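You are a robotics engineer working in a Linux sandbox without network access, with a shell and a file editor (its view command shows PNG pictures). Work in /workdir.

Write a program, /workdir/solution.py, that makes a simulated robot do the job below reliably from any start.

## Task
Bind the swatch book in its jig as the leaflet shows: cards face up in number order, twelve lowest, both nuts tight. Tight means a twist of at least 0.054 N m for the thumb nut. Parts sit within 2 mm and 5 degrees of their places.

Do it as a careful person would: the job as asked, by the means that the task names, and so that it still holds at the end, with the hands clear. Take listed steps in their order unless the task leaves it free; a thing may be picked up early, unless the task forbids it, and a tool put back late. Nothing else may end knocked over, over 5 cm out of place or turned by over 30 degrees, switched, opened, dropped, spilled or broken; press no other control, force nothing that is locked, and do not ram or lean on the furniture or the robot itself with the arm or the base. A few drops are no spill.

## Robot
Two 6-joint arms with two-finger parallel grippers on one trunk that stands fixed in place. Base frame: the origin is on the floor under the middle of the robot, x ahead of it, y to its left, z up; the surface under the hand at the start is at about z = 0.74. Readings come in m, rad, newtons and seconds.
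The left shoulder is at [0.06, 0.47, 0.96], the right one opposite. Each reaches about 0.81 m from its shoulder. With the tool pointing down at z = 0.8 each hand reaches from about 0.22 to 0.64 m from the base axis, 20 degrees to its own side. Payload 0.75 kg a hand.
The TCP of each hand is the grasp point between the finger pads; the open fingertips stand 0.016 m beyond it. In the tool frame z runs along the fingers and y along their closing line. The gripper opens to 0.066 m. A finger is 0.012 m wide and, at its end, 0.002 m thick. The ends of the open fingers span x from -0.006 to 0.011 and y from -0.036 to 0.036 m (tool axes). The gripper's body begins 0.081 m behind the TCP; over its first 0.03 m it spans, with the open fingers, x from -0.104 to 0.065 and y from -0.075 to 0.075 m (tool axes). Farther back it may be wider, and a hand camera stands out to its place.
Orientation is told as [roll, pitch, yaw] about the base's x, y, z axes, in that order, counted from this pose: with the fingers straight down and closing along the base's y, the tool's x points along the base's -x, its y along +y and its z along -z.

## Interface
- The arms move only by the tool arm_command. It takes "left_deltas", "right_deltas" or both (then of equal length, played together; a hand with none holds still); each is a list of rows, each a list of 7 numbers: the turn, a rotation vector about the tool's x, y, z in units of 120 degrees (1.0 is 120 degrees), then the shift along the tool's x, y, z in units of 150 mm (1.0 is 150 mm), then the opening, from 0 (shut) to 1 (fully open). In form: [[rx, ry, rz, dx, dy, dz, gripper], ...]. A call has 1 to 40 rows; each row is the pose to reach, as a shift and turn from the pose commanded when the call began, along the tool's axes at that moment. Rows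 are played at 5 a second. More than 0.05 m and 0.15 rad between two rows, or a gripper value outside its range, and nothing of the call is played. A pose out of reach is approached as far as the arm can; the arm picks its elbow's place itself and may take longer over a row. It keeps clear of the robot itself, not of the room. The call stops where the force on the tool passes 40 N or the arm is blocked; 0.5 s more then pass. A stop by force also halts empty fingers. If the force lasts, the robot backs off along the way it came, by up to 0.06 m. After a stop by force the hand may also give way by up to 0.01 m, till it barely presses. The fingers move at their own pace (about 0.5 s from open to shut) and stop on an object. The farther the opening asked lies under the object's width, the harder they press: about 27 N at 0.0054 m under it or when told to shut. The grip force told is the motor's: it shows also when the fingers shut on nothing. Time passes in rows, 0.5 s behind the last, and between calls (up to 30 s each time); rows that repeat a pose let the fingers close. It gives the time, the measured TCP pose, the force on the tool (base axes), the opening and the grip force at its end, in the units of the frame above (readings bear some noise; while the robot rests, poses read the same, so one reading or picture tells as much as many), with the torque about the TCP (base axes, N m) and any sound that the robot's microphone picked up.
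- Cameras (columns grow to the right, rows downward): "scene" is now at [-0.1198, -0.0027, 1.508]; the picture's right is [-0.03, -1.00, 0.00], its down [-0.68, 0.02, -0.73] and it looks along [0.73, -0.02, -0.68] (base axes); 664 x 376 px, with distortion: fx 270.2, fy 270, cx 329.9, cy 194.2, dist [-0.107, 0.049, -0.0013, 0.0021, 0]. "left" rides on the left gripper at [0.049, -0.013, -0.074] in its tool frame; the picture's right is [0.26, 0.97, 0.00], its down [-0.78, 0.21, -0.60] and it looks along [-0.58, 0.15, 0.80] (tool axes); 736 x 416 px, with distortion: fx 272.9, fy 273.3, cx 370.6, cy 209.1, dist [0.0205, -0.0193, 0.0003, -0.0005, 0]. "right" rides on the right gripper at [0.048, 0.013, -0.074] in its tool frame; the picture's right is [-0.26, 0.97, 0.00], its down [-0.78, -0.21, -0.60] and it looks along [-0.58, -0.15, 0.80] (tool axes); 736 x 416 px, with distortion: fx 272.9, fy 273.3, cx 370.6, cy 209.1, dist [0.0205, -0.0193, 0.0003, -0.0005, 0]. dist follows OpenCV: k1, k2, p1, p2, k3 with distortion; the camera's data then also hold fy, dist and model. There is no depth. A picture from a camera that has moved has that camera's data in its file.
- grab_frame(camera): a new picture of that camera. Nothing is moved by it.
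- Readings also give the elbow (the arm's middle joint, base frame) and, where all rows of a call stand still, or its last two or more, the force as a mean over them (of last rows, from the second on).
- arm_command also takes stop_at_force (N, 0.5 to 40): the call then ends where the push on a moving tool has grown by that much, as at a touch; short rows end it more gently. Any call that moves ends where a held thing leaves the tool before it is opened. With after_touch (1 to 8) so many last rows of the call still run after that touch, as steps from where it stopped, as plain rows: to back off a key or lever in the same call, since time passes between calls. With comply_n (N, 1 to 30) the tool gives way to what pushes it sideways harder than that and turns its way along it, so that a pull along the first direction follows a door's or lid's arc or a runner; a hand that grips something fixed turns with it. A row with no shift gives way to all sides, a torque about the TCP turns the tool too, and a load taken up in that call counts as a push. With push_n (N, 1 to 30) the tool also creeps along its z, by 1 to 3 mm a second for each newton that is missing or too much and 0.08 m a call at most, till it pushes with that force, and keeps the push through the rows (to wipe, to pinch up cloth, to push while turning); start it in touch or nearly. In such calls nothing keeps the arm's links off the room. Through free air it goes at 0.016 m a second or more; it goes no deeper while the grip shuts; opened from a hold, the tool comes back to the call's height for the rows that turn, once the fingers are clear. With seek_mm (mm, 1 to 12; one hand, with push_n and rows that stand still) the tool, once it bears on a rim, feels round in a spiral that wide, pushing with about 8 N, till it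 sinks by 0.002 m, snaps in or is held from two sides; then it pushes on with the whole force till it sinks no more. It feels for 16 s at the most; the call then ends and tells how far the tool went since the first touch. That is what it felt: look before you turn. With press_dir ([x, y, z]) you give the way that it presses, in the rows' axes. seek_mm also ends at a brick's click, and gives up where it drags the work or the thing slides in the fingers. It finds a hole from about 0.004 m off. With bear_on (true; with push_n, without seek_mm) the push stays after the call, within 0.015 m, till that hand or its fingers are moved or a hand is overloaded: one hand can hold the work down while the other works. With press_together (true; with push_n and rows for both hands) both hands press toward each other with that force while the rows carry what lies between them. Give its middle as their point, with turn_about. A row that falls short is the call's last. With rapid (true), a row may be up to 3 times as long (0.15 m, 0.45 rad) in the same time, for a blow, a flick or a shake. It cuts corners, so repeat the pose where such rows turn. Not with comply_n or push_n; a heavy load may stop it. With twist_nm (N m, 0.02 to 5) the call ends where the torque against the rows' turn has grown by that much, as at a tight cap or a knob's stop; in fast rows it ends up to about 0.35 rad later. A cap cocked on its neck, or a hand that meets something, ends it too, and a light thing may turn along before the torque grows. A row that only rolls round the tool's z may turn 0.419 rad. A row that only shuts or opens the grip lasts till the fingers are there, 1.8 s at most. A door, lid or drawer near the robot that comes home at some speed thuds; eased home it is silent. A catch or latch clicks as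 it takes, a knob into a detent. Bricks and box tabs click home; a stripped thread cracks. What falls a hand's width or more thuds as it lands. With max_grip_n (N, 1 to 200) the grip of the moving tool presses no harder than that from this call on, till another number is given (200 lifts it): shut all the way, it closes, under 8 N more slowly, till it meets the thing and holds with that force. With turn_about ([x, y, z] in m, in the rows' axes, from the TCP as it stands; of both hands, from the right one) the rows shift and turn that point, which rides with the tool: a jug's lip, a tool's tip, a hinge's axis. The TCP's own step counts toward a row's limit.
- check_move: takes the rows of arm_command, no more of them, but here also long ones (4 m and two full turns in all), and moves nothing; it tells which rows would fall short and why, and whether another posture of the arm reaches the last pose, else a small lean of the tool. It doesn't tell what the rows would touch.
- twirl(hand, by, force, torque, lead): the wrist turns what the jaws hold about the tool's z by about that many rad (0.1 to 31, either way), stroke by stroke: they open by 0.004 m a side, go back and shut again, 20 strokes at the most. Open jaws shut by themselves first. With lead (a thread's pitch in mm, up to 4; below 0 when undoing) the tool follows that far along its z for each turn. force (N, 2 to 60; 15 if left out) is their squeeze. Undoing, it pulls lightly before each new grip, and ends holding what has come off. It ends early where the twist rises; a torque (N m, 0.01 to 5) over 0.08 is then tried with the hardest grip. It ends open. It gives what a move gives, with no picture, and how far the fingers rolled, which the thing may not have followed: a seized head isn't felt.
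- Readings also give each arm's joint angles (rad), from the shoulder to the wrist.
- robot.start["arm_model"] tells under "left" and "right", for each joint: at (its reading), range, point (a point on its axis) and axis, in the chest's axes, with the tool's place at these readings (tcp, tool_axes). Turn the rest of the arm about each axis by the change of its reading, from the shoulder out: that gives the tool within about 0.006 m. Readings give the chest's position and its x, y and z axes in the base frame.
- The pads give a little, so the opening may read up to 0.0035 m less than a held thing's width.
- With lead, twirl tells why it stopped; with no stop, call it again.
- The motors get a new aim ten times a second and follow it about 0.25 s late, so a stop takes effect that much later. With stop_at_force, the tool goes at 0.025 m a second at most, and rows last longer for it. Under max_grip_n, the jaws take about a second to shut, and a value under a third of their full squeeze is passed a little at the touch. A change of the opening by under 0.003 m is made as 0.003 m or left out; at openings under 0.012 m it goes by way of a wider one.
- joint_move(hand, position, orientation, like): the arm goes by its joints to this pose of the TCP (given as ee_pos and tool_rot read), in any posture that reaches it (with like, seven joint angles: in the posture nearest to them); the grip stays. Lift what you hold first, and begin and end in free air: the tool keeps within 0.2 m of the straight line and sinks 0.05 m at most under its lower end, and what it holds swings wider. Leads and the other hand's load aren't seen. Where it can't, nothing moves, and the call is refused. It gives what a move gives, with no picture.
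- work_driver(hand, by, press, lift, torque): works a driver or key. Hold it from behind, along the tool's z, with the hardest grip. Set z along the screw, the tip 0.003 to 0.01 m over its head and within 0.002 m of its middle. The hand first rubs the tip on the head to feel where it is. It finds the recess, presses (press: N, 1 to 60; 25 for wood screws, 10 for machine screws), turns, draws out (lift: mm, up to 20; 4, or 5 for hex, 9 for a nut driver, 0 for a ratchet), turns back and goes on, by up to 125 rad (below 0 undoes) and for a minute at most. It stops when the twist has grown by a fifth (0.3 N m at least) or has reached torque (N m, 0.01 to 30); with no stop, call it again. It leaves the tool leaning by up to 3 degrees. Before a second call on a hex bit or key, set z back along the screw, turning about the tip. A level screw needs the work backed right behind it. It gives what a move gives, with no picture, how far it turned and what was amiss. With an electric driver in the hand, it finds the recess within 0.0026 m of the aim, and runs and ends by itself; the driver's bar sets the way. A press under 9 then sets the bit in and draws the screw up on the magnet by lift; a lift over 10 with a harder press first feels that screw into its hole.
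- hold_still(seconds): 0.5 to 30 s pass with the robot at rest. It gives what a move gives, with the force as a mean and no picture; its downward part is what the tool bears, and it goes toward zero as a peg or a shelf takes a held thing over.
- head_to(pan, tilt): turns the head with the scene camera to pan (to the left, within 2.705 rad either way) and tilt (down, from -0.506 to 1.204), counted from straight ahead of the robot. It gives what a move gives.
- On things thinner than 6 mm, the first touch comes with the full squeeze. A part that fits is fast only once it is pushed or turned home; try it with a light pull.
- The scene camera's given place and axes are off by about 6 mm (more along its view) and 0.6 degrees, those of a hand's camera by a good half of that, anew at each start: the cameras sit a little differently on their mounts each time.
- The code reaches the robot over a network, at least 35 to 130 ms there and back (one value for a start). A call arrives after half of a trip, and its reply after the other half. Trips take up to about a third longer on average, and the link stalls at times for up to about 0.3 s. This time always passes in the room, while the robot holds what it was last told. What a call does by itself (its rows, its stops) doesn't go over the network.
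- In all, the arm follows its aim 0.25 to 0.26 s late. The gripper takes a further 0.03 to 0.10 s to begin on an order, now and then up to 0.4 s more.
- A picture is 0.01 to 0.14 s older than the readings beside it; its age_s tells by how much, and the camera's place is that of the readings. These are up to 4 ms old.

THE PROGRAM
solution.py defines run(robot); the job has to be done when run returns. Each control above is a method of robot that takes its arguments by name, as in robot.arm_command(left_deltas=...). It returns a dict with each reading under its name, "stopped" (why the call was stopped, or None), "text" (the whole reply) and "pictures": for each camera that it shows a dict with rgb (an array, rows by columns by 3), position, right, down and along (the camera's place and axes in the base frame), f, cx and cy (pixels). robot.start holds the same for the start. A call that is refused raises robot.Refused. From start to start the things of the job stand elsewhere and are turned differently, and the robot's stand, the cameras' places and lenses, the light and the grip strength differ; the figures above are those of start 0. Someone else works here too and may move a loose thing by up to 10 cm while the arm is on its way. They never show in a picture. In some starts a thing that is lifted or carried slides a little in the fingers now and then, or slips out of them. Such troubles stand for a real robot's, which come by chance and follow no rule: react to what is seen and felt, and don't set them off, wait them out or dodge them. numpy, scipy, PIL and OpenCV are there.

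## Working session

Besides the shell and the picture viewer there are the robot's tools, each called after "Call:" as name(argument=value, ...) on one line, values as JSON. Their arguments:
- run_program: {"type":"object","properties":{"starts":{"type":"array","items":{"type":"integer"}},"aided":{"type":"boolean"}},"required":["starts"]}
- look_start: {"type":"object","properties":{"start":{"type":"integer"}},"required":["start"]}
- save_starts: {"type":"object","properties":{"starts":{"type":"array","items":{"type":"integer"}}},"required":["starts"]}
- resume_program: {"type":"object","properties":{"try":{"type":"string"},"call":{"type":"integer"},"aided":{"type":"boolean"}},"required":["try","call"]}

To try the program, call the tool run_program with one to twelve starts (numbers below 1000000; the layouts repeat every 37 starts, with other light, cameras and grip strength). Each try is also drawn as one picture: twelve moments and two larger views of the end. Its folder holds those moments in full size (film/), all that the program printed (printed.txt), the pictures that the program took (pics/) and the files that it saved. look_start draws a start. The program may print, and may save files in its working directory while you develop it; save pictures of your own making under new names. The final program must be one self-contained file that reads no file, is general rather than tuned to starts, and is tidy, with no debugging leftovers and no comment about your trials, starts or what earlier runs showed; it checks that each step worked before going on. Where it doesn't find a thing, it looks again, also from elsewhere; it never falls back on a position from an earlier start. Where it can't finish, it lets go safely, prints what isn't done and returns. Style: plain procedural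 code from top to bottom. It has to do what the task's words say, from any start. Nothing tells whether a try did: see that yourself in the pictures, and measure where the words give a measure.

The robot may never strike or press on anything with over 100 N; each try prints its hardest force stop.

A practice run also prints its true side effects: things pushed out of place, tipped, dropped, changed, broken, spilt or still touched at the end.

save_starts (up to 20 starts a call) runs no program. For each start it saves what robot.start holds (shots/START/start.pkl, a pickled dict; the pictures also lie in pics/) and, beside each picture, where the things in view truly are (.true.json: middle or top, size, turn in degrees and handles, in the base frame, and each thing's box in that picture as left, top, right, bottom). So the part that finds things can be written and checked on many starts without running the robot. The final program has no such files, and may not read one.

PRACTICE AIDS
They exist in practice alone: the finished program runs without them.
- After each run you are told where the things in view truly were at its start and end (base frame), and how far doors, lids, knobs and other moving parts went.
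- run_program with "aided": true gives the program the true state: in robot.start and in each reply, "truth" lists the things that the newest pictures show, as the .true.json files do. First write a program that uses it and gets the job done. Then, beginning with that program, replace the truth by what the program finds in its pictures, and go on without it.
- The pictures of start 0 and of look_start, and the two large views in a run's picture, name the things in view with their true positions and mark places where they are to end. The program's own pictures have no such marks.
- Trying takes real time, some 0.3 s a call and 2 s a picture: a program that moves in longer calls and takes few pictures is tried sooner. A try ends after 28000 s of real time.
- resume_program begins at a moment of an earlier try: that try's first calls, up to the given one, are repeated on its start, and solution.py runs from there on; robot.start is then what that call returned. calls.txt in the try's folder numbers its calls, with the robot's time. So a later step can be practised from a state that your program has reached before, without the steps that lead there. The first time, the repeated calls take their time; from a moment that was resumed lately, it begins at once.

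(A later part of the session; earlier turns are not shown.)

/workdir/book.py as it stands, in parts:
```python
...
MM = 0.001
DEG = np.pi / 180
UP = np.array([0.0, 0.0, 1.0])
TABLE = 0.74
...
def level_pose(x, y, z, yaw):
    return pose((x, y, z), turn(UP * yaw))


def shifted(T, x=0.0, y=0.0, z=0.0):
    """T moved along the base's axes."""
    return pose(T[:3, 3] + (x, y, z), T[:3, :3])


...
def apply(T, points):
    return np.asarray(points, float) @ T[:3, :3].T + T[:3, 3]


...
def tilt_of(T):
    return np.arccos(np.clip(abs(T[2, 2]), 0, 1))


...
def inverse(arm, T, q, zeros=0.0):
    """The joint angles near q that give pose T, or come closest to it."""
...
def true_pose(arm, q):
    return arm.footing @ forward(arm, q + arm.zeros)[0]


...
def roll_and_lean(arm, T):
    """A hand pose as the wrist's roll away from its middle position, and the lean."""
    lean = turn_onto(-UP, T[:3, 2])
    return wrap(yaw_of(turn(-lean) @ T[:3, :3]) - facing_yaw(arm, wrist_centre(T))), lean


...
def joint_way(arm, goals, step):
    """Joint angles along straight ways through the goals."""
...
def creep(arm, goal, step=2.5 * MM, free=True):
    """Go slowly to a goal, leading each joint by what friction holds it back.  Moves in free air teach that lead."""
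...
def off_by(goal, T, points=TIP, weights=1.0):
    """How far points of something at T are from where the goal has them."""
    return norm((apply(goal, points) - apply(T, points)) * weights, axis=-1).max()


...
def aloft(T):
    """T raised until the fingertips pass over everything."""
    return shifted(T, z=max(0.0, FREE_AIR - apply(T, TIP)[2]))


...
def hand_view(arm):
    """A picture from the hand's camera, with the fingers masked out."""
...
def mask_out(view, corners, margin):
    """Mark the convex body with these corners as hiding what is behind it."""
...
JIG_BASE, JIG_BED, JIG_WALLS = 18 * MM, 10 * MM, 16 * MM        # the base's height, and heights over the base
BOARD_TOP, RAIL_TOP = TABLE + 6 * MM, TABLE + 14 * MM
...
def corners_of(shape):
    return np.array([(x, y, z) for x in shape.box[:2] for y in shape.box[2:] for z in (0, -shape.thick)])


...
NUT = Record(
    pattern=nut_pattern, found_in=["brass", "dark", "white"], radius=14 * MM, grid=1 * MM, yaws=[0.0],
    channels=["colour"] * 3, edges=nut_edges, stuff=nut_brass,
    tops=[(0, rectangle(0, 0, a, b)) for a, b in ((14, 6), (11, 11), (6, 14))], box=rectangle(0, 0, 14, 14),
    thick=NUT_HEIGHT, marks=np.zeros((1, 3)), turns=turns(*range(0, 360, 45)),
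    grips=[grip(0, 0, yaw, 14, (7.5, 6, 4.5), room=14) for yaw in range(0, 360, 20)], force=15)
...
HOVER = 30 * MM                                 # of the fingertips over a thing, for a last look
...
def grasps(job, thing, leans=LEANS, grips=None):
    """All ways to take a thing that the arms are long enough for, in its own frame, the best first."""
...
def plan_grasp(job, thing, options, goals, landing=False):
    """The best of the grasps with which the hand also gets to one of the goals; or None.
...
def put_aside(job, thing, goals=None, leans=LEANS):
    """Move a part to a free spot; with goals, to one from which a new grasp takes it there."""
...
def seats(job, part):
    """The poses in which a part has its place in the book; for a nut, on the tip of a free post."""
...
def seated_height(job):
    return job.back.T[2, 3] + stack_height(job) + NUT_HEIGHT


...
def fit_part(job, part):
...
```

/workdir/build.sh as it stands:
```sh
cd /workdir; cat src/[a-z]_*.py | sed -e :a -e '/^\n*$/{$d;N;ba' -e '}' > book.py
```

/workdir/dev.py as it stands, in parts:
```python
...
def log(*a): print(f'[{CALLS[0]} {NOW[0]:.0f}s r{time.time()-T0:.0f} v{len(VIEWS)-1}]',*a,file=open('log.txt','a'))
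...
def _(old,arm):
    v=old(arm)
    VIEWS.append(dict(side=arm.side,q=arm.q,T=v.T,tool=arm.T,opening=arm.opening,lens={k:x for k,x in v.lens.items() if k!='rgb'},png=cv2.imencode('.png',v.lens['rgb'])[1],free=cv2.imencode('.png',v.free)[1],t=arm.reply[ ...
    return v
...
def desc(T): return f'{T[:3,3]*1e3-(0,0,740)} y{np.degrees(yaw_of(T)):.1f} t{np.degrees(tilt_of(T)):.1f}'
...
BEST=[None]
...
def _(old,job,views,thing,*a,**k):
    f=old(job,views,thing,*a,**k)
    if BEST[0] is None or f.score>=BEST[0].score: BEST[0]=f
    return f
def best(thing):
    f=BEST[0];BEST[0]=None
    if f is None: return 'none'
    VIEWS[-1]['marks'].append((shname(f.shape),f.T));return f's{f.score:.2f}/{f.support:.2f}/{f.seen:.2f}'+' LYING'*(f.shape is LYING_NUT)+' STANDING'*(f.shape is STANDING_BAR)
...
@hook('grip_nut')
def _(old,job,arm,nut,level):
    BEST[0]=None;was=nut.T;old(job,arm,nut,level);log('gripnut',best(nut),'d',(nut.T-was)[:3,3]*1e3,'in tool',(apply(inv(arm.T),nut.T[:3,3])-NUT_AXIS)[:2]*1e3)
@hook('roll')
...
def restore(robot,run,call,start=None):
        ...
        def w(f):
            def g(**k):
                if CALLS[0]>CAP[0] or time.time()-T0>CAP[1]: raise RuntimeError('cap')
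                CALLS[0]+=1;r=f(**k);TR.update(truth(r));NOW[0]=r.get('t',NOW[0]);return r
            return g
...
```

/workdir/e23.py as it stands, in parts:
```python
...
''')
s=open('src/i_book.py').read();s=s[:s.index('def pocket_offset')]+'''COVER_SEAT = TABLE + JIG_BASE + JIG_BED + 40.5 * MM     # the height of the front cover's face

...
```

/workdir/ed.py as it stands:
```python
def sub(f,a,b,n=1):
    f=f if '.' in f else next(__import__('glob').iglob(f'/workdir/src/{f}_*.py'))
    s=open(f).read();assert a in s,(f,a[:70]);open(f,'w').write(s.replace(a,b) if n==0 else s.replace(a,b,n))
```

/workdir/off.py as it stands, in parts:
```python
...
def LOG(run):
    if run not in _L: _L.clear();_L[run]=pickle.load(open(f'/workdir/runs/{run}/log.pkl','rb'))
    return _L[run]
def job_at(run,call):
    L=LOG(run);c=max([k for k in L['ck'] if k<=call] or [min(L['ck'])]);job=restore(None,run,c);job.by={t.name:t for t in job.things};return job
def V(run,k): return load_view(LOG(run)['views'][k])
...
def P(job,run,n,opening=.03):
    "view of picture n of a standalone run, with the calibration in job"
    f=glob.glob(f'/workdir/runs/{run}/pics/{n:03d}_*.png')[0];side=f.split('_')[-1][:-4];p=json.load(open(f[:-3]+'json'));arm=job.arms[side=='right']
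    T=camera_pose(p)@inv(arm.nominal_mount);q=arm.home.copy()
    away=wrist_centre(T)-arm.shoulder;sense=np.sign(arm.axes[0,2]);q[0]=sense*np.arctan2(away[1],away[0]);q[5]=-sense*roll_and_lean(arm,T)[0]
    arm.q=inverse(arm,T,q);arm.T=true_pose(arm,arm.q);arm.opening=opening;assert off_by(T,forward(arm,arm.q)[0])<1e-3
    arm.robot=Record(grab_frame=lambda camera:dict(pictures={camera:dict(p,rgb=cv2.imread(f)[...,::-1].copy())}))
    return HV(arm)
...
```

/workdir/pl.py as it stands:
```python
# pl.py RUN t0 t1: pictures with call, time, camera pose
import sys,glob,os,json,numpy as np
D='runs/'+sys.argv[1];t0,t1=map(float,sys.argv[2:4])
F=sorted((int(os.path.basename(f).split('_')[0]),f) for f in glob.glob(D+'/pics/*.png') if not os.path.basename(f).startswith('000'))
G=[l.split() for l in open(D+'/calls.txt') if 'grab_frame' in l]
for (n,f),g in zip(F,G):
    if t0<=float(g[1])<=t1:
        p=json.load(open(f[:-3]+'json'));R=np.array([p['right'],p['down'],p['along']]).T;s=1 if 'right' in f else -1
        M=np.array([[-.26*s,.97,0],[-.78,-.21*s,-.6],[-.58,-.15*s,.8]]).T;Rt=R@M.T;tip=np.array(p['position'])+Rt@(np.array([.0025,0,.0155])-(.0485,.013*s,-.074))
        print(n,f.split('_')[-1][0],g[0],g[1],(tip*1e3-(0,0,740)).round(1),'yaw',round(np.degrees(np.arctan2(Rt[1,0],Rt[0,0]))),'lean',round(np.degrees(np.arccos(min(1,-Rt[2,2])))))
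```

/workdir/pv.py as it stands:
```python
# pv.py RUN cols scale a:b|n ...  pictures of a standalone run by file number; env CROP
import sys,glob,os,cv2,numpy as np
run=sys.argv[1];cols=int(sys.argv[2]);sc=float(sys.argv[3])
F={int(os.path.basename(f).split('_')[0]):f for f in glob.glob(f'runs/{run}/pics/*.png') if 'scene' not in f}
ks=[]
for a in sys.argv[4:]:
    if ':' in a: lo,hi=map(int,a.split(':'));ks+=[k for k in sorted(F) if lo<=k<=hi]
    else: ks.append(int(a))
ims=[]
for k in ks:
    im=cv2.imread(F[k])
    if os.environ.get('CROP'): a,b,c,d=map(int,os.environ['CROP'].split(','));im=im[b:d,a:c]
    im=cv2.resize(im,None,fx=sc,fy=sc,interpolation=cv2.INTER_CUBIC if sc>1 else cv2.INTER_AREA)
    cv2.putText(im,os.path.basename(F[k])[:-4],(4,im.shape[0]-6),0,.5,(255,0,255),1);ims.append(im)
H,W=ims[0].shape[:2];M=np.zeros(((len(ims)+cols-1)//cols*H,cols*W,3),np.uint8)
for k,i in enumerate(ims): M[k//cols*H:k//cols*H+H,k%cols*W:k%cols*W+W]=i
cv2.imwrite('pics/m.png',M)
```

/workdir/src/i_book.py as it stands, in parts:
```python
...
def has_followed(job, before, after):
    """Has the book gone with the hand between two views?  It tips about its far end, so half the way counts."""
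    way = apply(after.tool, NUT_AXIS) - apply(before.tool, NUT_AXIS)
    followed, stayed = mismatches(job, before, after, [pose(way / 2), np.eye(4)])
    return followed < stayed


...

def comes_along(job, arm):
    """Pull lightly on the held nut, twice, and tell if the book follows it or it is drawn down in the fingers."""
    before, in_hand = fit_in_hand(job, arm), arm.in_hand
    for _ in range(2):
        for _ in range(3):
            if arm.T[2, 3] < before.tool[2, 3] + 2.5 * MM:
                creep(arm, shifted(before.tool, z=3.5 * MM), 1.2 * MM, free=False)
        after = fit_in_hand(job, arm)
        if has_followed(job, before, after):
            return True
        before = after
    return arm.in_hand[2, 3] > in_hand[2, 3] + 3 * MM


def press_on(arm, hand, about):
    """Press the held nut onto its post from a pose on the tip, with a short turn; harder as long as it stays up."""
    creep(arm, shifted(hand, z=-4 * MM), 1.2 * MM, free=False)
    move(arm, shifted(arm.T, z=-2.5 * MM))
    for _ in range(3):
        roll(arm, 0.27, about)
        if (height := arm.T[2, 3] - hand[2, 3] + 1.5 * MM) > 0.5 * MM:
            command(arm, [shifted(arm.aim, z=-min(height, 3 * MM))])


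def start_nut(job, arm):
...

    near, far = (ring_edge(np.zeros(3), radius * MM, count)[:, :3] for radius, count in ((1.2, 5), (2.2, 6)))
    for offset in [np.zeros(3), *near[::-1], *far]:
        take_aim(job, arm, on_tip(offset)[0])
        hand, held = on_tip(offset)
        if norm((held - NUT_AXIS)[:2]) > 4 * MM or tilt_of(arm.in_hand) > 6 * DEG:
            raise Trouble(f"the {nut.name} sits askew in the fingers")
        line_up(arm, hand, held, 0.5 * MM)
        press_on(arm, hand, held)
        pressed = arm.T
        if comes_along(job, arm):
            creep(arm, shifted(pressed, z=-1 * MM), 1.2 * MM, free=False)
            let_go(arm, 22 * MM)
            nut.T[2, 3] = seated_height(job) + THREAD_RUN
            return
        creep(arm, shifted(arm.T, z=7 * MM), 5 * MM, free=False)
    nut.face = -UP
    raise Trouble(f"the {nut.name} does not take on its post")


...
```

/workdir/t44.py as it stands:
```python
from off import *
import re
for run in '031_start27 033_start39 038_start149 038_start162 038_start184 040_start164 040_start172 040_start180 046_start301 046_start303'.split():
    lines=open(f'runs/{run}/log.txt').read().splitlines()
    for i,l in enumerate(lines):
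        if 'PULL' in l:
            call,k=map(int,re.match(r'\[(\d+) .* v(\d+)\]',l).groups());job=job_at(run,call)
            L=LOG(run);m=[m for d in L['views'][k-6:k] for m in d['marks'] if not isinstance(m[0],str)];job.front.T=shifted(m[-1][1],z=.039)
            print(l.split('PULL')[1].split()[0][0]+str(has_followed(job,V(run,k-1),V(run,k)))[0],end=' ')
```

```bash
cd /workdir && python - <<'E'
s=open('dev.py').read()
s=s.replace("""def _(old,job,arm,nut,level):
    BEST[0]=None;was=nut.T;old(job,arm,nut,level);log('gripnut',best(nut),'d',(nut.T-was)[:3,3]*1e3,'in tool',""","""def _(old,arm,nut,level):
    old(arm,nut,level);log('gripnut',best(nut),'in tool',""")
open('dev.py','w').write(s)
E
cat > t60.py <<'E'
from off import *
run='047_start307';L=LOG(run);print({k:v['name'] if isinstance(v,dict) and 'name' in v else '' for k,v in list(L['ck'].items())[-6:]})
tags=[(k,d['tag']) for k,d in enumerate(L['views'])];print(' '.join(f'{k}{t[:8]}' for k,t in tags[-42:]))
ks=[k for k,t in tags if t=='sight_nut'];k0=ks[0]
call=[c for c in L['ck'] if restore(None,run,c).bar.placed and not restore(None,run,c).nuts[0].placed][-1];job=job_at(run,call)
for t in job.things: t.face=UP
def command(arm,aims,**o):
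    arm.aim=aims[-1];arm.q=inverse(arm,arm.aim,arm.q)-arm.bias;arm.T=true_pose(arm,arm.q);arm.opening=max(arm.grip,.0142)
    N[0]+=1;arm.reply={arm.side+'_ft_torque':np.array([0,0,.06+.2*(len(left)<2)]),arm.side+'_gripper_force':0,'t':0};return True
N=[0];book.command=command
sq=[k for k,t in tags if t=='view_of' and k<k0];print(sq[-6:])
pre=[k for k in range(k0-12,k0)]
left=None
import sys
seq=list(map(int,sys.argv[1:]))
if seq:
    left=seq;book.hand_view=lambda arm:V(run,left.pop(0))
    for a in job.arms: a.reply={}
    book.fit_part(job,job.nuts[0]);print('ok',N,left,desc(job.nuts[0].T))
E
python t60.py
```

```text
{693: '', 881: '', 886: '', 1069: '', 1074: '', 1091: ''}
167fit_in_h 168fit_in_h 169view_of 170view_of 171fit_in_h 172fit_in_h 173fit_in_h 174fit_in_h 175sight_nu 176sight_nu 177sight_nu 178sight_nu 179sight_nu 180sight_nu 181sight_nu 182sight_nu 183view_of 184view_of 185view_of 186view_of 187fit_in_h 188fit_in_h 189view_of 190view_of 191fit_in_h 192fit_in_h 193fit_in_h 194fit_in_h 195sight_nu 196sight_nu 197sight_nu 198sight_nu 199sight_nu 200sight_nu 201sight_nu 202sight_nu 203view_of 204view_of 205view_of 206view_of 207view_of 208view_of
[163, 164, 165, 166, 169, 170]
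```

```bash
cd /workdir && sed -i 's/^seq=list(map(int,sys.argv\[1:\]))/book.set_grip=lambda arm,o,f=0:(setattr(arm,"grip",o),setattr(arm,"opening",max(o,.0142)))\n&/' t60.py && python t60.py 170 171 172 173 174 183 184 175 176 177 178 179 180 181 182 2>&1 | tail -12
```

```text
  File "/workdir/book.py", line 1525, in take_hold
    reach_for(job, thing, grasp)
    ~~~~~~~~~^^^^^^^^^^^^^^^^^^^
  File "/workdir/dev.py", line 12, in <lambda>
    old=getattr(book,name);new=lambda *a,**k:f(old,*a,**k);setattr(book,name,new);globals()[name]=new;return new
                                             ~^^^^^^^^^^^^
  File "/workdir/dev.py", line 104, in _
    log('TAKE',thing.name,g.arm.side,f'cost{getattr(g,"total",0):.1f} lean{np.degrees(tilt_of(g.hand)):.0f} at',apply(g.hand,TIP)*1e3,f'w{getattr(g,"width",0)*1e3:.0f} o{g.opening*1e3:.0f}');old(job,thing,g)
                                                                                                                                                                                               ~~~^^^^^^^^^^^^^
  File "/workdir/book.py", line 1510, in reach_for
    raise Trouble(f"the {thing.name} is not where it was")
book.Trouble: the first nut is not where it was
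```

```bash
cd /workdir && grep -n " v16[6-9]\]\| v17[0-5]\]" runs/047_start307/log.txt | cut -c1-150 | head -24
```

```text
277:[696 1082s r1377 v166] sight first nut True s0.91/0.91/1.00 [ 488.64 -406.73    9.6 ] y0.0 t0.0 d [ 0.24  0.06 -0.02]  
278:[702 1089s r1381 v166] settle 5 calls [0.6 0.8 0.6]
279:[704 1092s r1382 v166] lower 2 [-0.84  2.62 -0.24]
280:[707 1094s r1386 v167] inhand s0.88/0.88/0.38 d [-0.87 -0.04  0.  ] [-0.05  0.08  0.  ] open 13.9 F14.2
281:[709 1099s r1392 v168] inhand s0.86/0.80/0.40 d [ 0.05 -0.01  0.  ] [-0.03  0.08  0.  ] open 13.9 F13.6
282:[715 1106s r1406 v168] lower 2 [ 0.12 -0.6  -0.59]
283:[718 1109s r1432 v169] sight first nut True s0.86/0.83/1.00 [411.87  71.86  78.51] y-0.4 t0.0 d [ 0.29 -0.34  0.01]  
284:[718 1109s r1432 v169] TAKE first nut left cost0.0 lean0 at [-0.77  0.64 -7.5 ] w14 o28
285:[721 1119s r1438 v170] sight first nut True s0.91/0.91/1.00 [411.6   71.71  78.5 ] y-0.4 t0.0 d [-0.27 -0.15 -0.01]  
286:[726 1125s r1441 v170] settle 4 calls [ 0.66 -0.36  0.68]
287:[727 1127s r1442 v170] lower 1 [-0.1   0.38 -0.14]
288:[730 1130s r1460 v171] inhand s0.91/0.91/0.33 d [-0.11  0.21  0.  ] [ 0.01  0.03 -0.  ] open 14.2 F14.2
289:[732 1137s r1467 v172] inhand s0.89/0.83/0.33 d [ 0.01 -0.08  0.  ] [ 0.03 -0.04 -0.  ] open 14.2 F14.5
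290:[732 1137s r1467 v172] posts True d [-0.64 -0.47 -0.01] y91.7 z30.4 0.73/0.9 0.34/0.8 0.73/0.9 0.72/0.9 0.73/0.9
291:[737 1143s r1478 v172] settle 2 calls [ 0.09  0.44 -0.52]
292:[740 1146s r1501 v172] roll 0.8 twist 0.13 dz -0.0 nut [391.75 113.32  88.85] y108.0 t0.2
293:[741 1146s r1502 v173] inhand s0.87/0.87/0.31 d [0.24 0.05 0.  ] [ 0.04 -0.04 -0.  ] open 14.2 F14.6
294:[744 1148s r1524 v174] inhand s0.77/0.77/0.21 d [-4.47  1.18  0.  ] [-0.02 -0.07 -0.  ] open 14.2 F14.5
295:[744 1148s r1524 v174] PULL True [-0.7  -0.01  3.02]
296:[756 1162s r1541 v174] rollback drift [ 0.43 -0.27 -4.62] rest [ 0.   -1.27  0.85 -0.02 -0.49  0.99] bias [ 0.08 -0.62  0.28 -0.04 -0.07  0.09]
297:[758 1166s r1544 v174] rollback drift [1.36 0.77 0.7 ] rest [ 0.21 -1.24  0.96 -0.09 -0.55 -0.79] bias [ 0.08 -0.62  0.28 -0.04 -0.07  0.09]
298:[760 1170s r1546 v174] rollback drift [-1.16 -1.45 -0.09] rest [ 0.04 -1.18  0.84 -0.06 -0.37  0.51] bias [ 0.08 -0.62  0.28 -0.04 -0.07  0.09]
299:[766 1177s r1550 v175] settle 5 calls [ 0.4  -0.55 -0.36]
300:[767 1178s r1555 v175] gripnut s0.96/0.96/1.00 d [-1.07 -4.91  0.  ] in tool [-0.96  0.34]
```

```bash
cd /workdir && python - <<'E'
from ed import sub
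s=open('src/i_book.py').read()
a=s.index('def comes_along');b=s.index('def press_on')
s=s[:a]+'''def comes_along(job, arm):
    """Pull lightly on the held nut, twice, and tell if the book follows it."""
    def look():
        view = hand_view(arm)
        mask_out(view, apply(arm.T @ arm.in_hand, corners_of(NUT)), 5)
        return view

    after = look()
    for _ in range(2):
        before = after
        for _ in range(3):
            if arm.T[2, 3] < before.tool[2, 3] + 2.5 * MM:
                creep(arm, shifted(before.tool, z=3.5 * MM), 1.2 * MM, free=False)
        after = look()
        if has_followed(job, before, after):
            return True
    return False


'''+s[b:]
open('src/i_book.py','w').write(s)
sub('i','''        press_on(arm, hand, held)
''','''        origin, arm.origin = arm.origin, None   # a nut that may have taken must not be carried back
        press_on(arm, hand, held)
''')
sub('i','''        creep(arm, shifted(arm.T, z=7 * MM), 5 * MM, free=False)
    nut.face''','''        creep(arm, shifted(arm.T, z=7 * MM), 5 * MM, free=False)
        arm.origin = origin
    nut.face''')
E
sh build.sh; sed -i 's/^for t in job.things: t.face=UP/&\njob.nuts[0].T=level_pose(.4119,.0719,.8185,0)/' t60.py && python t60.py 170 171 172 173 174 183 184 175 176 177 178 179 180 181 182 2>&1 | tail -5
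sed -i 's/job.front.T=shifted(m\[-1\]\[1\],z=.039)/&;job.x=0/; s/046_start303/046_start303 047_start304 047_start305 047_start307/' t44.py; python t44.py
```

```text
{693: '', 881: '', 886: '', 1069: '', 1074: '', 1091: ''}
167fit_in_h 168fit_in_h 169view_of 170view_of 171fit_in_h 172fit_in_h 173fit_in_h 174fit_in_h 175sight_nu 176sight_nu 177sight_nu 178sight_nu 179sight_nu 180sight_nu 181sight_nu 182sight_nu 183view_of 184view_of 185view_of 186view_of 187fit_in_h 188fit_in_h 189view_of 190view_of 191fit_in_h 192fit_in_h 193fit_in_h 194fit_in_h 195sight_nu 196sight_nu 197sight_nu 198sight_nu 199sight_nu 200sight_nu 201sight_nu 202sight_nu 203view_of 204view_of 205view_of 206view_of 207view_of 208view_of
[163, 164, 165, 166, 169, 170]
ok [172] [] [389.81 116.07  83.38] y2.3 t0.0
TT TT TT TT TT TT FF FF FF FF FF TT TT TT FF FF FF TT TT TT TT TT TT TT TT FF TT FT TT FF TT TT TT TT TT 
```

```bash
cd /workdir && sh build.sh && awk 'length>124' src/*.py; python -m pyflakes book.py 2>/dev/null | head; cp book.py solution.py && cp book.py final_v3.py && cp -r src src_v9
```

```text
(no output)
```

Call:
run_program(starts=[312,313,314,315,316,317])

```text
start 312: the program ran to its end; ended at 2429 s after 1514 calls; force stops 0; side effects: none; picture: runs/051_start312/film.png
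truly, at the start (base frame, m): binding jig middle [0.535, 0.01, 0.757], turned -90.0 degrees; back cover middle [0.713, -0.391, 0.77], turned -90.0 degrees; lemon yellow swatch card middle [0.55, 0.233, 0.755], turned -91.0 degrees; ochre swatch card middle [0.486, -0.202, 0.755], turned -91.0 degrees; orange swatch card middle [0.388, 0.385, 0.755], turned -91.0 degrees; scarlet swatch card middle [0.632, 0.232, 0.755], turned -91.0 degrees; rose swatch card middle [0.564, -0.354, 0.755], turned -92.0 degrees; violet swatch card middle [0.47, 0.384, 0.755], turned -91.0 degrees; ultramarine swatch card middle [0.482, -0.352, 0.755], turned -92.0 degrees; turquoise swatch card middle [0.552, 0.383, 0.755], turned -91.0 degrees; sap green swatch card middle [0.386, 0.235, 0.755], turned -91.0 degrees; burnt sienna swatch card middle [0.568, -0.204, 0.755], turned -91.0 degrees; slate grey swatch card middle [0.634, 0.382, 0.755], turned -91.0 degrees; lamp black swatch card middle [0.468, 0.234, 0.755], turned -91.0 degrees; front cover middle [0.65, -0.206, 0.755], turned -92.0 degrees; spine bar middle [0.533, -0.441, 0.745], turned -75.0 degrees
truly, at the end (base frame, m): binding jig middle [0.438, 0.011, 0.757], turned -88.0 degrees; back cover middle [0.438, 0.011, 0.795], turned -89.0 degrees; lemon yellow swatch card middle [0.438, 0.01, 0.804], turned -89.0 degrees; ochre swatch card middle [0.438, 0.011, 0.801], turned -89.0 degrees; orange swatch card middle [0.436, 0.011, 0.798], turned -90.0 degrees; scarlet swatch card middle [0.436, 0.011, 0.795], turned -90.0 degrees; violet swatch card middle [0.439, 0.011, 0.79], turned -87.0 degrees; turquoise swatch card middle [0.439, 0.011, 0.784], turned -87.0 degrees; sap green swatch card middle [0.438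, 0.012, 0.781], turned -88.0 degrees; burnt sienna swatch card middle [0.438, 0.011, 0.778], turned -88.0 degrees; slate grey swatch card middle [0.438, 0.011, 0.775], turned -88.0 degrees; lamp black swatch card middle [0.437, 0.011, 0.772], turned -89.0 degrees; front cover middle [0.437, 0.01, 0.807], turned -89.0 degrees; spine bar middle [0.437, 0.066, 0.811], turned -89.0 degrees; thumb nut middle [0.368, -0.281, 0.751], turned 27.0 degrees; thumb nut middle [0.418, 0.065, 0.819], turned -106.0 degrees
stopped in row 5 (right hand): the held thing left the tool; trying again
the fingers have missed the card 5; trying again
the spine bar does not go into its place; trying again
the spine bar does not lie in its place; trying again
the second nut is not where it was; trying again
the second nut is not where it was; trying again
the second nut is not where it was; trying again
the second nut is not where it was; trying again
the second nut is not where it was; trying again
the second nut is not where it was; trying again
the second nut is not where it was; trying again
the second nut is not where it was; trying again
the second nut is not where it was; trying again
the second nut is not where it was; trying again
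the second nut is not where it was; trying again
Stopped: the second nut is not where it was.  Not done: second nut

start 313: the program ran to its end; ended at 1434 s after 986 calls; force stops 0; side effects: none; picture: runs/051_start313/film.png
truly, at the start (base frame, m): binding jig middle [0.385, 0.01, 0.757], turned -90.0 degrees; back cover middle [0.536, -0.329, 0.776], turned -80.0 degrees; lemon yellow swatch card middle [0.406, 0.227, 0.755], turned -85.0 degrees; ochre swatch card middle [0.33, -0.189, 0.755], turned -92.0 degrees; orange swatch card middle [0.23, 0.362, 0.755], turned -85.0 degrees; scarlet swatch card middle [0.488, 0.234, 0.755], turned -85.0 degrees; rose swatch card middle [0.408, -0.341, 0.755], turned -92.0 degrees; violet swatch card middle [0.312, 0.369, 0.755], turned -85.0 degrees; ultramarine swatch card middle [0.326, -0.339, 0.755], turned -92.0 degrees; turquoise swatch card middle [0.393, 0.376, 0.755], turned -85.0 degrees; sap green swatch card middle [0.243, 0.212, 0.755], turned -85.0 degrees; burnt sienna swatch card middle [0.412, -0.191, 0.755], turned -92.0 degrees; slate grey swatch card middle [0.475, 0.383, 0.755], turned -85.0 degrees; lamp black swatch card middle [0.325, 0.22, 0.755], turned -85.0 degrees; front cover middle [0.494, -0.194, 0.755], turned -92.0 degrees; spine bar middle [0.492, -0.059, 0.742], turned 98.0 degrees
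truly, at the end (base frame, m): binding jig middle [0.384, 0.017, 0.757], turned -91.0 degrees; back cover middle [0.384, 0.017, 0.795], turned -90.0 degrees; lemon yellow swatch card middle [0.384, 0.017, 0.804], turned -90.0 degrees; ochre swatch card middle [0.384, 0.017, 0.801], turned -90.0 degrees; orange swatch card middle [0.384, 0.017, 0.798], turned -90.0 degrees; scarlet swatch card middle [0.383, 0.017, 0.795], turned -90.0 degrees; violet swatch card middle [0.384, 0.017, 0.79], turned -90.0 degrees; ultramarine swatch card middle [0.384, 0.017, 0.787], turned -90.0 degrees; sap green swatch card middle [0.384, 0.017, 0.781], turned -90.0 degrees; burnt sienna swatch card middle [0.384, 0.017, 0.778], turned -90.0 degrees; slate grey swatch card middle [0.384, 0.017, 0.775], turned -90.0 degrees; lamp black swatch card middle [0.384, 0.017, 0.772], turned -91.0 degrees; front cover middle [0.383, 0.017, 0.807], turned -91.0 degrees; spine bar middle [0.384, 0.071, 0.811], turned 89.0 degrees; thumb nut middle [0.402, 0.071, 0.819], turned 14.0 degrees; thumb nut middle [0.366, 0.071, 0.819], turned -27.0 degrees
The swatch book is bound.

start 314: the program ran to its end; ended at 2187 s after 1449 calls; force stops 1, the hardest at 41 N; side effects: none; picture: runs/051_start314/film.png
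truly, at the start (base frame, m): binding jig middle [0.485, 0.01, 0.757], turned -90.0 degrees; back cover middle [0.323, -0.392, 0.773], turned 93.0 degrees; lemon yellow swatch card middle [0.506, 0.208, 0.755], turned -95.0 degrees; ochre swatch card middle [0.438, -0.196, 0.755], turned -92.0 degrees; orange swatch card middle [0.356, 0.371, 0.755], turned -95.0 degrees; scarlet swatch card middle [0.588, 0.2, 0.755], turned -95.0 degrees; rose swatch card middle [0.515, -0.348, 0.755], turned -92.0 degrees; violet swatch card middle [0.438, 0.364, 0.755], turned -95.0 degrees; ultramarine swatch card middle [0.433, -0.346, 0.755], turned -92.0 degrees; turquoise swatch card middle [0.519, 0.357, 0.755], turned -95.0 degrees; sap green swatch card middle [0.343, 0.222, 0.755], turned -95.0 degrees; burnt sienna swatch card middle [0.52, -0.198, 0.755], turned -92.0 degrees; slate grey swatch card middle [0.601, 0.35, 0.755], turned -95.0 degrees; lamp black swatch card middle [0.424, 0.215, 0.755], turned -95.0 degrees; front cover middle [0.602, -0.201, 0.755], turned -92.0 degrees; spine bar middle [0.536, -0.254, 0.759], turned 57.0 degrees
truly, at the end (base frame, m): binding jig middle [0.484, 0.012, 0.757], turned -88.0 degrees; back cover middle [0.483, 0.012, 0.795], turned -88.0 degrees; lemon yellow swatch card middle [0.483, 0.012, 0.804], turned -88.0 degrees; ochre swatch card middle [0.483, 0.012, 0.801], turned -88.0 degrees; orange swatch card middle [0.483, 0.012, 0.798], turned -88.0 degrees; scarlet swatch card middle [0.483, 0.012, 0.795], turned -88.0 degrees; rose swatch card middle [0.483, 0.012, 0.793], turned -88.0 degrees; violet swatch card middle [0.483, 0.012, 0.79], turned -88.0 degrees; ultramarine swatch card middle [0.483, 0.012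, 0.787], turned -88.0 degrees; turquoise swatch card middle [0.483, 0.012, 0.784], turned -88.0 degrees; sap green swatch card middle [0.483, 0.012, 0.781], turned -88.0 degrees; burnt sienna swatch card middle [0.483, 0.012, 0.778], turned -88.0 degrees; slate grey swatch card middle [0.483, 0.012, 0.775], turned -88.0 degrees; lamp black swatch card middle [0.483, 0.012, 0.772], turned -88.0 degrees; front cover middle [0.482, 0.012, 0.807], turned -88.0 degrees; spine bar middle [0.481, 0.066, 0.811], turned -88.0 degrees
the back cover does not lie in its place; trying again
stopped in row 4 (left hand): the held thing left the tool; trying again
stopped in row 8 (right hand): the held thing left the tool; trying again
the card 5 does not lie in its place; trying again
stopped in row 4 (right hand): the held thing left the tool; trying again
stopped in row 6 (right hand): the held thing left the tool; trying again
stopped in row 5 (left hand): the force on the tool passed its limit at 41 N (the readings are from after the stop); trying again
the fingers have missed the first nut; trying again
The swatch book is bound.

start 315: the program ran to its end; ended at 1739 s after 1250 calls; force stops 0; side effects: none; picture: runs/051_start315/film.png
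truly, at the start (base frame, m): binding jig middle [0.385, -0.09, 0.757], turned -90.0 degrees; back cover middle [0.521, -0.433, 0.777], turned 16.0 degrees; lemon yellow swatch card middle [0.398, 0.097, 0.755], turned -91.0 degrees; ochre swatch card middle [0.327, -0.303, 0.755], turned -90.0 degrees; orange swatch card middle [0.236, 0.249, 0.755], turned -91.0 degrees; scarlet swatch card middle [0.48, 0.096, 0.755], turned -91.0 degrees; rose swatch card middle [0.41, -0.453, 0.755], turned -90.0 degrees; violet swatch card middle [0.318, 0.248, 0.755], turned -91.0 degrees; ultramarine swatch card middle [0.328, -0.453, 0.755], turned -90.0 degrees; turquoise swatch card middle [0.4, 0.247, 0.755], turned -91.0 degrees; sap green swatch card middle [0.234, 0.099, 0.755], turned -91.0 degrees; burnt sienna swatch card middle [0.409, -0.303, 0.755], turned -89.0 degrees; slate grey swatch card middle [0.482, 0.246, 0.755], turned -91.0 degrees; lamp black swatch card middle [0.316, 0.098, 0.755], turned -91.0 degrees; front cover middle [0.491, -0.302, 0.755], turned -90.0 degrees; spine bar middle [0.41, -0.249, 0.759], turned 33.0 degrees
truly, at the end (base frame, m): binding jig middle [0.385, -0.089, 0.757], turned -90.0 degrees; back cover middle [0.385, -0.089, 0.795], turned -90.0 degrees; lemon yellow swatch card middle [0.385, -0.089, 0.804], turned -90.0 degrees; ochre swatch card middle [0.385, -0.089, 0.801], turned -90.0 degrees; orange swatch card middle [0.386, -0.089, 0.798], turned -90.0 degrees; scarlet swatch card middle [0.385, -0.089, 0.795], turned -90.0 degrees; rose swatch card middle [0.385, -0.089, 0.793], turned -90.0 degrees; violet swatch card middle [0.385, -0.089, 0.79], turned -90.0 degrees; ultramarine swatch card middle [0.385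, -0.089, 0.787], turned -90.0 degrees; turquoise swatch card middle [0.386, -0.089, 0.784], turned -90.0 degrees; sap green swatch card middle [0.386, -0.089, 0.781], turned -90.0 degrees; burnt sienna swatch card middle [0.385, -0.089, 0.778], turned -90.0 degrees; slate grey swatch card middle [0.385, -0.089, 0.775], turned -90.0 degrees; lamp black swatch card middle [0.385, -0.089, 0.772], turned -90.0 degrees; front cover middle [0.385, -0.089, 0.807], turned -90.0 degrees; spine bar middle [0.385, -0.036, 0.811], turned 89.0 degrees
stopped in row 7 (left hand): the held thing left the tool; trying again
stopped in row 3 (right hand): the held thing left the tool; trying again
The swatch book is bound.

start 316: the program ran to its end; ended at 1654 s after 1115 calls; force stops 0; side effects: none; picture: runs/051_start316/film.png
truly, at the start (base frame, m): binding jig middle [0.435, 0.06, 0.757], turned -90.0 degrees; back cover middle [0.627, -0.279, 0.774], turned -14.0 degrees; lemon yellow swatch card middle [0.452, 0.261, 0.755], turned -98.0 degrees; ochre swatch card middle [0.394, -0.137, 0.755], turned -93.0 degrees; orange swatch card middle [0.309, 0.432, 0.755], turned -98.0 degrees; scarlet swatch card middle [0.533, 0.25, 0.755], turned -98.0 degrees; rose swatch card middle [0.467, -0.292, 0.755], turned -93.0 degrees; violet swatch card middle [0.39, 0.421, 0.755], turned -98.0 degrees; ultramarine swatch card middle [0.385, -0.287, 0.755], turned -93.0 degrees; turquoise swatch card middle [0.472, 0.41, 0.755], turned -98.0 degrees; sap green swatch card middle [0.289, 0.283, 0.755], turned -98.0 degrees; burnt sienna swatch card middle [0.476, -0.142, 0.755], turned -93.0 degrees; slate grey swatch card middle [0.553, 0.399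, 0.755], turned -98.0 degrees; lamp black swatch card middle [0.37, 0.272, 0.755], turned -98.0 degrees; front cover middle [0.557, -0.147, 0.755], turned -93.0 degrees; spine bar middle [0.292, 0.044, 0.742], turned -116.0 degrees
truly, at the end (base frame, m): binding jig middle [0.437, 0.064, 0.757], turned -89.0 degrees; back cover middle [0.437, 0.064, 0.795], turned -89.0 degrees; lemon yellow swatch card middle [0.435, 0.064, 0.804], turned -91.0 degrees; ochre swatch card middle [0.437, 0.064, 0.801], turned -89.0 degrees; orange swatch card middle [0.437, 0.064, 0.798], turned -89.0 degrees; scarlet swatch card middle [0.437, 0.064, 0.795], turned -89.0 degrees; rose swatch card middle [0.437, 0.064, 0.793], turned -89.0 degrees; violet swatch card middle [0.437, 0.064, 0.79], turned -89.0 degrees; ultramarine swatch card middle [0.437, 0.064, 0.787], turned -89.0 degrees; turquoise swatch card middle [0.437, 0.064, 0.784], turned -89.0 degrees; sap green swatch card middle [0.437, 0.064, 0.781], turned -88.0 degrees; slate grey swatch card middle [0.437, 0.065, 0.775], turned -89.0 degrees; lamp black swatch card middle [0.437, 0.065, 0.772], turned -89.0 degrees; front cover middle [0.437, 0.064, 0.807], turned -88.0 degrees; spine bar middle [0.436, 0.118, 0.811], turned -88.0 degrees; thumb nut middle [0.418, 0.118, 0.819], turned -32.0 degrees
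the back cover does not lie in its place; trying again
The swatch book is bound.

start 317: the program ran to its end; ended at 1881 s after 1262 calls; force stops 0; side effects: none; picture: runs/051_start317/film.png
truly, at the start (base frame, m): binding jig middle [0.535, 0.01, 0.757], turned -90.0 degrees; back cover middle [0.738, -0.303, 0.775], turned -141.0 degrees; lemon yellow swatch card middle [0.547, 0.235, 0.755], turned -97.0 degrees; ochre swatch card middle [0.499, -0.207, 0.755], turned -92.0 degrees; orange swatch card middle [0.404, 0.405, 0.755], turned -97.0 degrees; scarlet swatch card middle [0.628, 0.224, 0.755], turned -97.0 degrees; rose swatch card middle [0.576, -0.359, 0.755], turned -92.0 degrees; violet swatch card middle [0.485, 0.394, 0.755], turned -97.0 degrees; ultramarine swatch card middle [0.494, -0.357, 0.755], turned -92.0 degrees; turquoise swatch card middle [0.566, 0.384, 0.755], turned -97.0 degrees; sap green swatch card middle [0.384, 0.256, 0.755], turned -97.0 degrees; burnt sienna swatch card middle [0.58, -0.209, 0.755], turned -92.0 degrees; slate grey swatch card middle [0.648, 0.373, 0.755], turned -97.0 degrees; lamp black swatch card middle [0.466, 0.246, 0.755], turned -97.0 degrees; front cover middle [0.662, -0.211, 0.755], turned -92.0 degrees; spine bar middle [0.465, -0.164, 0.757], turned -137.0 degrees
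truly, at the end (base frame, m): binding jig middle [0.531, 0.016, 0.757], turned -90.0 degrees; lemon yellow swatch card middle [0.53, 0.016, 0.804], turned -90.0 degrees; ochre swatch card middle [0.53, 0.016, 0.801], turned -90.0 degrees; orange swatch card middle [0.531, 0.016, 0.798], turned -90.0 degrees; scarlet swatch card middle [0.53, 0.016, 0.795], turned -90.0 degrees; rose swatch card middle [0.53, 0.016, 0.793], turned -90.0 degrees; violet swatch card middle [0.53, 0.016, 0.79], turned -90.0 degrees; ultramarine swatch card middle [0.53, 0.016, 0.787], turned -90.0 degrees; turquoise swatch card middle [0.531, 0.016, 0.784], turned -90.0 degrees; sap green swatch card middle [0.53, 0.016, 0.781], turned -90.0 degrees; burnt sienna swatch card middle [0.53, 0.016, 0.778], turned -91.0 degrees; slate grey swatch card middle [0.53, 0.016, 0.775], turned -91.0 degrees; lamp black swatch card middle [0.53, 0.016, 0.772], turned -90.0 degrees; front cover middle [0.53, 0.016, 0.807], turned -90.0 degrees; spine bar middle [0.53, 0.07, 0.811], turned 90.0 degrees; thumb nut middle [0.548, 0.07, 0.819], turned -142.0 degrees
The swatch book is bound.
```

```bash
cd /workdir; python pl.py 051_start312 1640 2000 | cut -c1-62 | head -60 | paste - -
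```

```text
1146 l 1083 1644.9 [420.  170.9  28.1] yaw 143 lean 2	1148 l 1085 1651.9 [398.2  78.8 111.1] yaw -69 lean 1
1168 l 1105 1670.5 [418.7  63.7  82.5] yaw -115 lean 2	1170 l 1107 1671.8 [419.3  62.   86.2] yaw -115 lean 2
1175 l 1112 1684.6 [446.6  47.  159.9] yaw 50 lean 6	1177 l 1114 1691.9 [403.2  10.3 164. ] yaw -150 lean 6
1191 l 1128 1712.0 [420.2  56.3 106.9] yaw -70 lean 2	1218 l 1154 1740.3 [416.5  63.4  79.8] yaw -69 lean 1
1233 l 1169 1757.3 [416.2  65.1  78.2] yaw -68 lean 2	1246 l 1182 1772.3 [420.   64.3  80.4] yaw -68 lean 1
1260 l 1196 1788.1 [417.2  64.3  78.8] yaw -68 lean 2	1280 l 1216 1808.7 [421.   63.1  79.8] yaw -68 lean 1
1299 l 1234 1827.8 [416.2  67.   75.4] yaw -69 lean 1	1323 l 1258 1850.5 [418.1  66.2  75.6] yaw -68 lean 1
1338 l 1273 1872.0 [446.7  52.3 160.2] yaw 50 lean 6	1340 l 1275 1879.4 [403.8  14.8 161.9] yaw -150 lean 6
1345 r 1280 1893.5 [ 393.4 -456.4   79.3] yaw -179 lean 32	1350 l 1285 1902.2 [429.6  46.  173. ] yaw 100 lean 5
1352 l 1287 1906.0 [414.6  27.5 174.1] yaw 164 lean 5	1354 l 1289 1912.1 [446.6  49.2 161.1] yaw 49 lean 6
1357 l 1291 1919.5 [401.6  11.8 163.7] yaw -151 lean 6	1360 r 1294 1925.4 [ 363.1 -310.4  210.1] yaw -153 lean 6
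1362 r 1296 1927.8 [ 374.8 -279.2   66.3] yaw -172 lean 5	1364 r 1298 1932.1 [ 377.8 -280.2   66.9] yaw -149 lean 5
1367 r 1301 1941.8 [ 394.5 -459.8   78.3] yaw -180 lean 33	1372 l 1306 1950.8 [431.2  46.1 172.9] yaw 100 lean 5
1374 l 1308 1954.7 [413.6  27.5 173.5] yaw 165 lean 5	1376 l 1310 1960.7 [446.6  48.9 163. ] yaw 49 lean 6
1378 l 1312 1968.2 [401.1  12.2 162. ] yaw -151 lean 6	1381 r 1315 1974.0 [ 364.9 -311.4  208.5] yaw -154 lean 6
1383 r 1317 1976.5 [ 377.5 -279.9   68.1] yaw -172 lean 5	1385 r 1319 1980.5 [ 378.6 -280.4   67.8] yaw -149 lean 6
1388 r 1322 1990.0 [ 394.8 -461.2   79.6] yaw -178 lean 33	1393 l 1327 1999.1 [429.3  44.5 171.8] yaw 100 lean 5
```

Call:
save_starts(starts=[312,314])

```text
shots/312: start.pkl, pics/000_scene.true.json, pics/000_right.true.json, pics/000_left.true.json
shots/314: start.pkl, pics/000_scene.true.json, pics/000_right.true.json, pics/000_left.true.json
```

```bash
cd /workdir && (timeout 400 python ghost.py 051_start312 > g312.txt 2>&1 &) ; python pv.py 051_start312 3 0.75 1345 1360 1362 1364 1367 1388
```

```text
(no output)
```

View /workdir/pics/m.png

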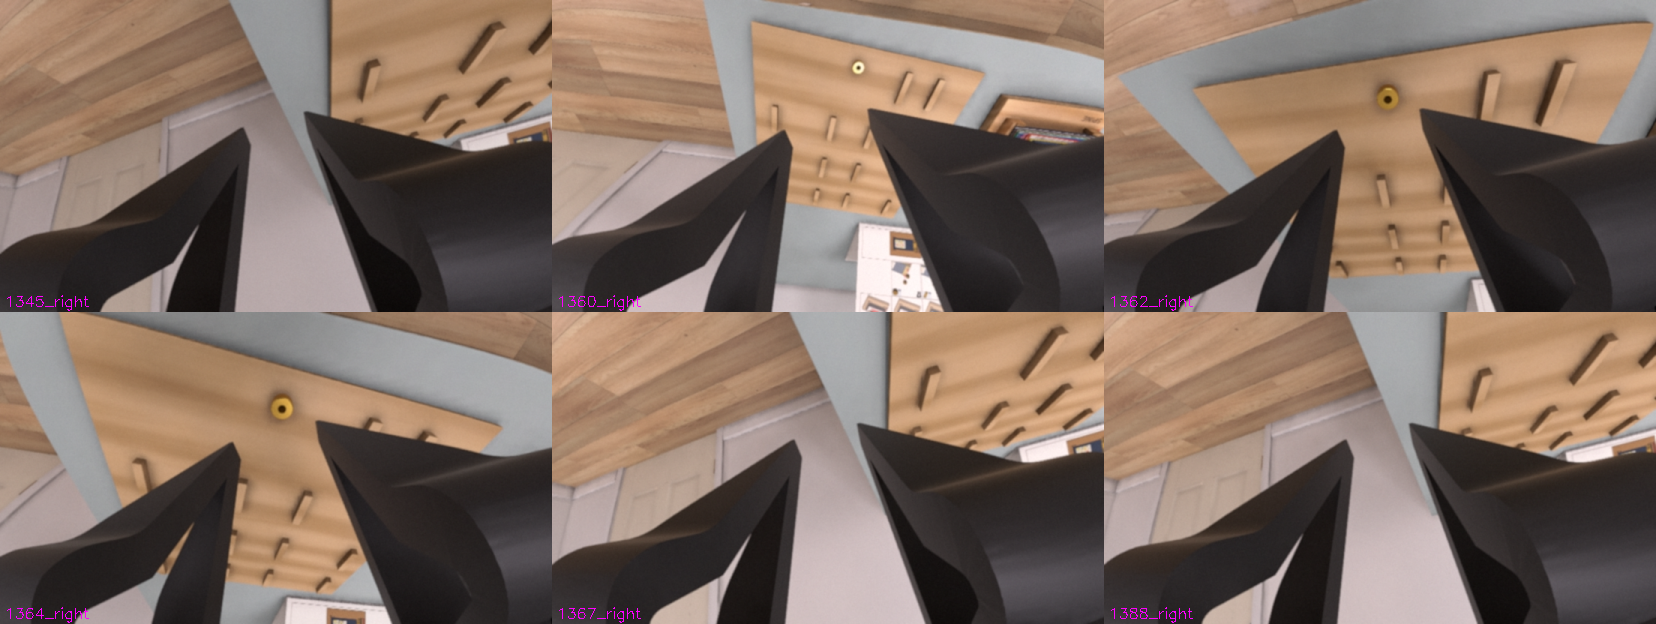

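```bash
cd /workdir && sed -n 60,150p src/b_arm.py; cat g312.txt | tail -3; sed -n '1296,1303p' runs/051_start312/calls.txt
```

```text
def inverse(arm, T, q, zeros=0.0):
    """The joint angles near q that give pose T, or come closest to it."""
    for _ in range(25):
        now, J = forward(arm, q + zeros)
        miss = difference(T, now)
        if np.abs(miss).max() < 1e-5:
            break
        step = np.linalg.solve(J.T @ J + 1e-6 * np.eye(6), J.T @ miss)
        q = np.clip(q + step / max(1.0, np.abs(step).max() / 0.4), *arm.limits.T + [[0.012], [-0.012]])
    return q


def true_pose(arm, q):
    return arm.footing @ forward(arm, q + arm.zeros)[0]


def joints_for(arm, T, q):
    """The joint angles near q that truly put the hand at T, or as close to it as the straight arm gets."""
    T = inv(arm.footing) @ T
    away = wrist_centre(T) - arm.shoulder
    return inverse(arm, shifted(T, *unit(away) * min(0.0, STRAIGHT_ARM - norm(away))), q, arm.zeros)


def take_reading(arm, reply):
    arm.q = inverse(arm, read_pose(reply, arm.side), np.array(reply[arm.side + "_joint angles"])[JOINTS])
    arm.T = true_pose(arm, arm.q)
    arm.opening = reply[arm.side + "_opening"]
    arm.reply = reply


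def wrist_centre(T):
    return T[:3, 3] - WRIST * T[:3, 2]


def stretch(arm, T):
    return norm(wrist_centre(T) - arm.shoulder)


def hand_pose(tips, yaw, lean=(0, 0, 0)):
    """The pose with the fingertips at a point, the camera on the side of yaw, then leant by a turn vector."""
    R = turn(lean) @ turn(UP * yaw) @ FINGERS_DOWN
    return pose(np.asarray(tips) - R @ TIP, R)


def roll_and_lean(arm, T):
    """A hand pose as the wrist's roll away from its middle position, and the lean."""
    lean = turn_onto(-UP, T[:3, 2])
    return wrap(yaw_of(turn(-lean) @ T[:3, :3]) - facing_yaw(arm, wrist_centre(T))), lean


def facing_yaw(arm, point):
    """The yaw at which the hand has its camera toward its shoulder."""
    return np.arctan2(*(arm.shoulder - point)[1::-1])


def too_near(T):
    """Would the gripper meet the robot's body?"""
    x, _, z = apply(T, [(0, 0, -0.09), (-0.104, 0, -0.16)]).T
    return np.any((x < (0.25, 0.175)) & (z < TABLE + 0.23))


def leant_into_reach(arm, T, pivot):
    """T leant about a point as far as it takes to reach it."""
    axis = np.array([0, 1.0, 0]) if too_near(T) else unit(np.cross(pivot - arm.shoulder, UP))
    for angle in np.arange(0, 56, 2) * DEG:
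        leant = pose(pivot, turn(axis * angle)) @ pose(-pivot) @ T
        if stretch(arm, leant) <= REACH - 0.02 and not too_near(leant):
            break
    return leant


def way_between(arm, A, B, step):
    """Poses on a straight way from A to B.  The hand rolls the way round that its wrist allows."""
    (roll_a, lean_a), (roll_b, lean_b) = roll_and_lean(arm, A), roll_and_lean(arm, B)
    yaw_a, yaw_b = (yaw_of(turn(-lean) @ T[:3, :3]) for lean, T in ((lean_a, A), (lean_b, B)))
    swing = roll_b - roll_a + wrap(yaw_b - yaw_a - roll_b + roll_a)
    tips_a, tips_b = apply(A, TIP), apply(B, TIP)
    count = int(max(norm(tips_b - tips_a) / step, np.hypot(swing, norm(lean_b - lean_a)) / 0.09)) + 1
    return [hand_pose(tips_a + t * (tips_b - tips_a), yaw_a + t * swing, lean_a + t * (lean_b - lean_a))
            for t in np.arange(1, count + 1) / count]


def lose_aim(arm):
    """Estimate the commanded pose after the robot has changed it."""
    arm.aim, arm.adrift = forward(arm, arm.q + arm.bias)[0], True


def renew_aim(arm):
    """In free air, command the aim outright, so that it is known exactly again."""
    angles = Rotation.from_matrix(arm.aim[:3, :3] @ np.diag([-1.0, 1.0, -1.0])).as_euler("xyz")
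    with contextlib.suppress(arm.robot.Refused):
1296 1927.8 s grab_frame
1297 1932.1 s arm_command
1298 1932.1 s grab_frame
1299 1936.0 s arm_command
1300 1941.7 s arm_command
1301 1941.8 s grab_frame
1302 1942.9 s arm_command
1303 1944.5 s arm_command
```

```bash
cd /workdir && ls runs/051_start312/; cat g312.txt | tail -3; cat > t61.py <<'E'
from off import *
run='051_start312';job=job_at(run,9999);nut=job.nuts[1]
job.jig.T=level_pose(.438,.011,TABLE+JIG_BASE,92*DEG)
for p in job.parts[:-1]: p.T=seats(job,p)[0];p.placed=True
job.nuts[0].T[2,3]=seated_height(job);print([desc(b.T) for b in job.boards])
job.boards[1].T=shifted(job.boards[1].T,x=-.06)
arm=job.arms[1];P(job,run,1364,.066)
for yaw in (0,.3,1,2,-1):
    nut.T=level_pose(.368,-.281,BOARD_TOP+.01,yaw)
    g=plan_grasp(job,nut,grasps(job,nut,[0.0]),seats(job,nut))
    print(yaw,g and (g.arm.side,g.total,np.degrees(roll_and_lean(g.arm,nut.T@g.hand)[0])))
    if not g:
        book.pick=lambda job,t,g:(print('  aside',g.arm.side,g.total,np.degrees(roll_and_lean(g.arm,nut.T@g.hand)[0]),tilt_of(g.hand)/DEG),setattr(job,'g',g));book.set_down=lambda job,arm,spot:print('  ->',desc(spot))
        put_aside(job,nut,seats(job,nut),[0.0]);g=job.g
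    a=g.arm;goal=shifted(nut.T@g.hand,z=g.rise+HOVER);w=joint_way(a,[aloft(a.T),aloft(goal),goal],.03);print('  end miss',off_by(goal,true_pose(a,w[-1])),len(w),np.degrees(w[-1]))
E
python t61.py
```

```text
calls.txt
film
film.png
log.txt
pics
printed.txt
solution.pyTraceback (most recent call last):
  File "/workdir/t61.py", line 2, in <module>
    run='051_start312';job=job_at(run,9999);nut=job.nuts[1]
                           ~~~~~~^^^^^^^^^^
  File "/workdir/off.py", line 10, in job_at
    L=LOG(run);c=max([k for k in L['ck'] if k<=call] or [min(L['ck'])]);job=restore(None,run,c);job.by={t.name:t for t in job.things};return job
  File "/workdir/off.py", line 7, in LOG
    if run not in _L: _L.clear();_L[run]=pickle.load(open(f'/workdir/runs/{run}/log.pkl','rb'))
                                                     ~~~~^^^^^^^^^^^^^^^^^^^^^^^^^^^^^^^^^^^^^
FileNotFoundError: [Errno 2] No such file or directory: '/workdir/runs/051_start312/log.pkl'
```

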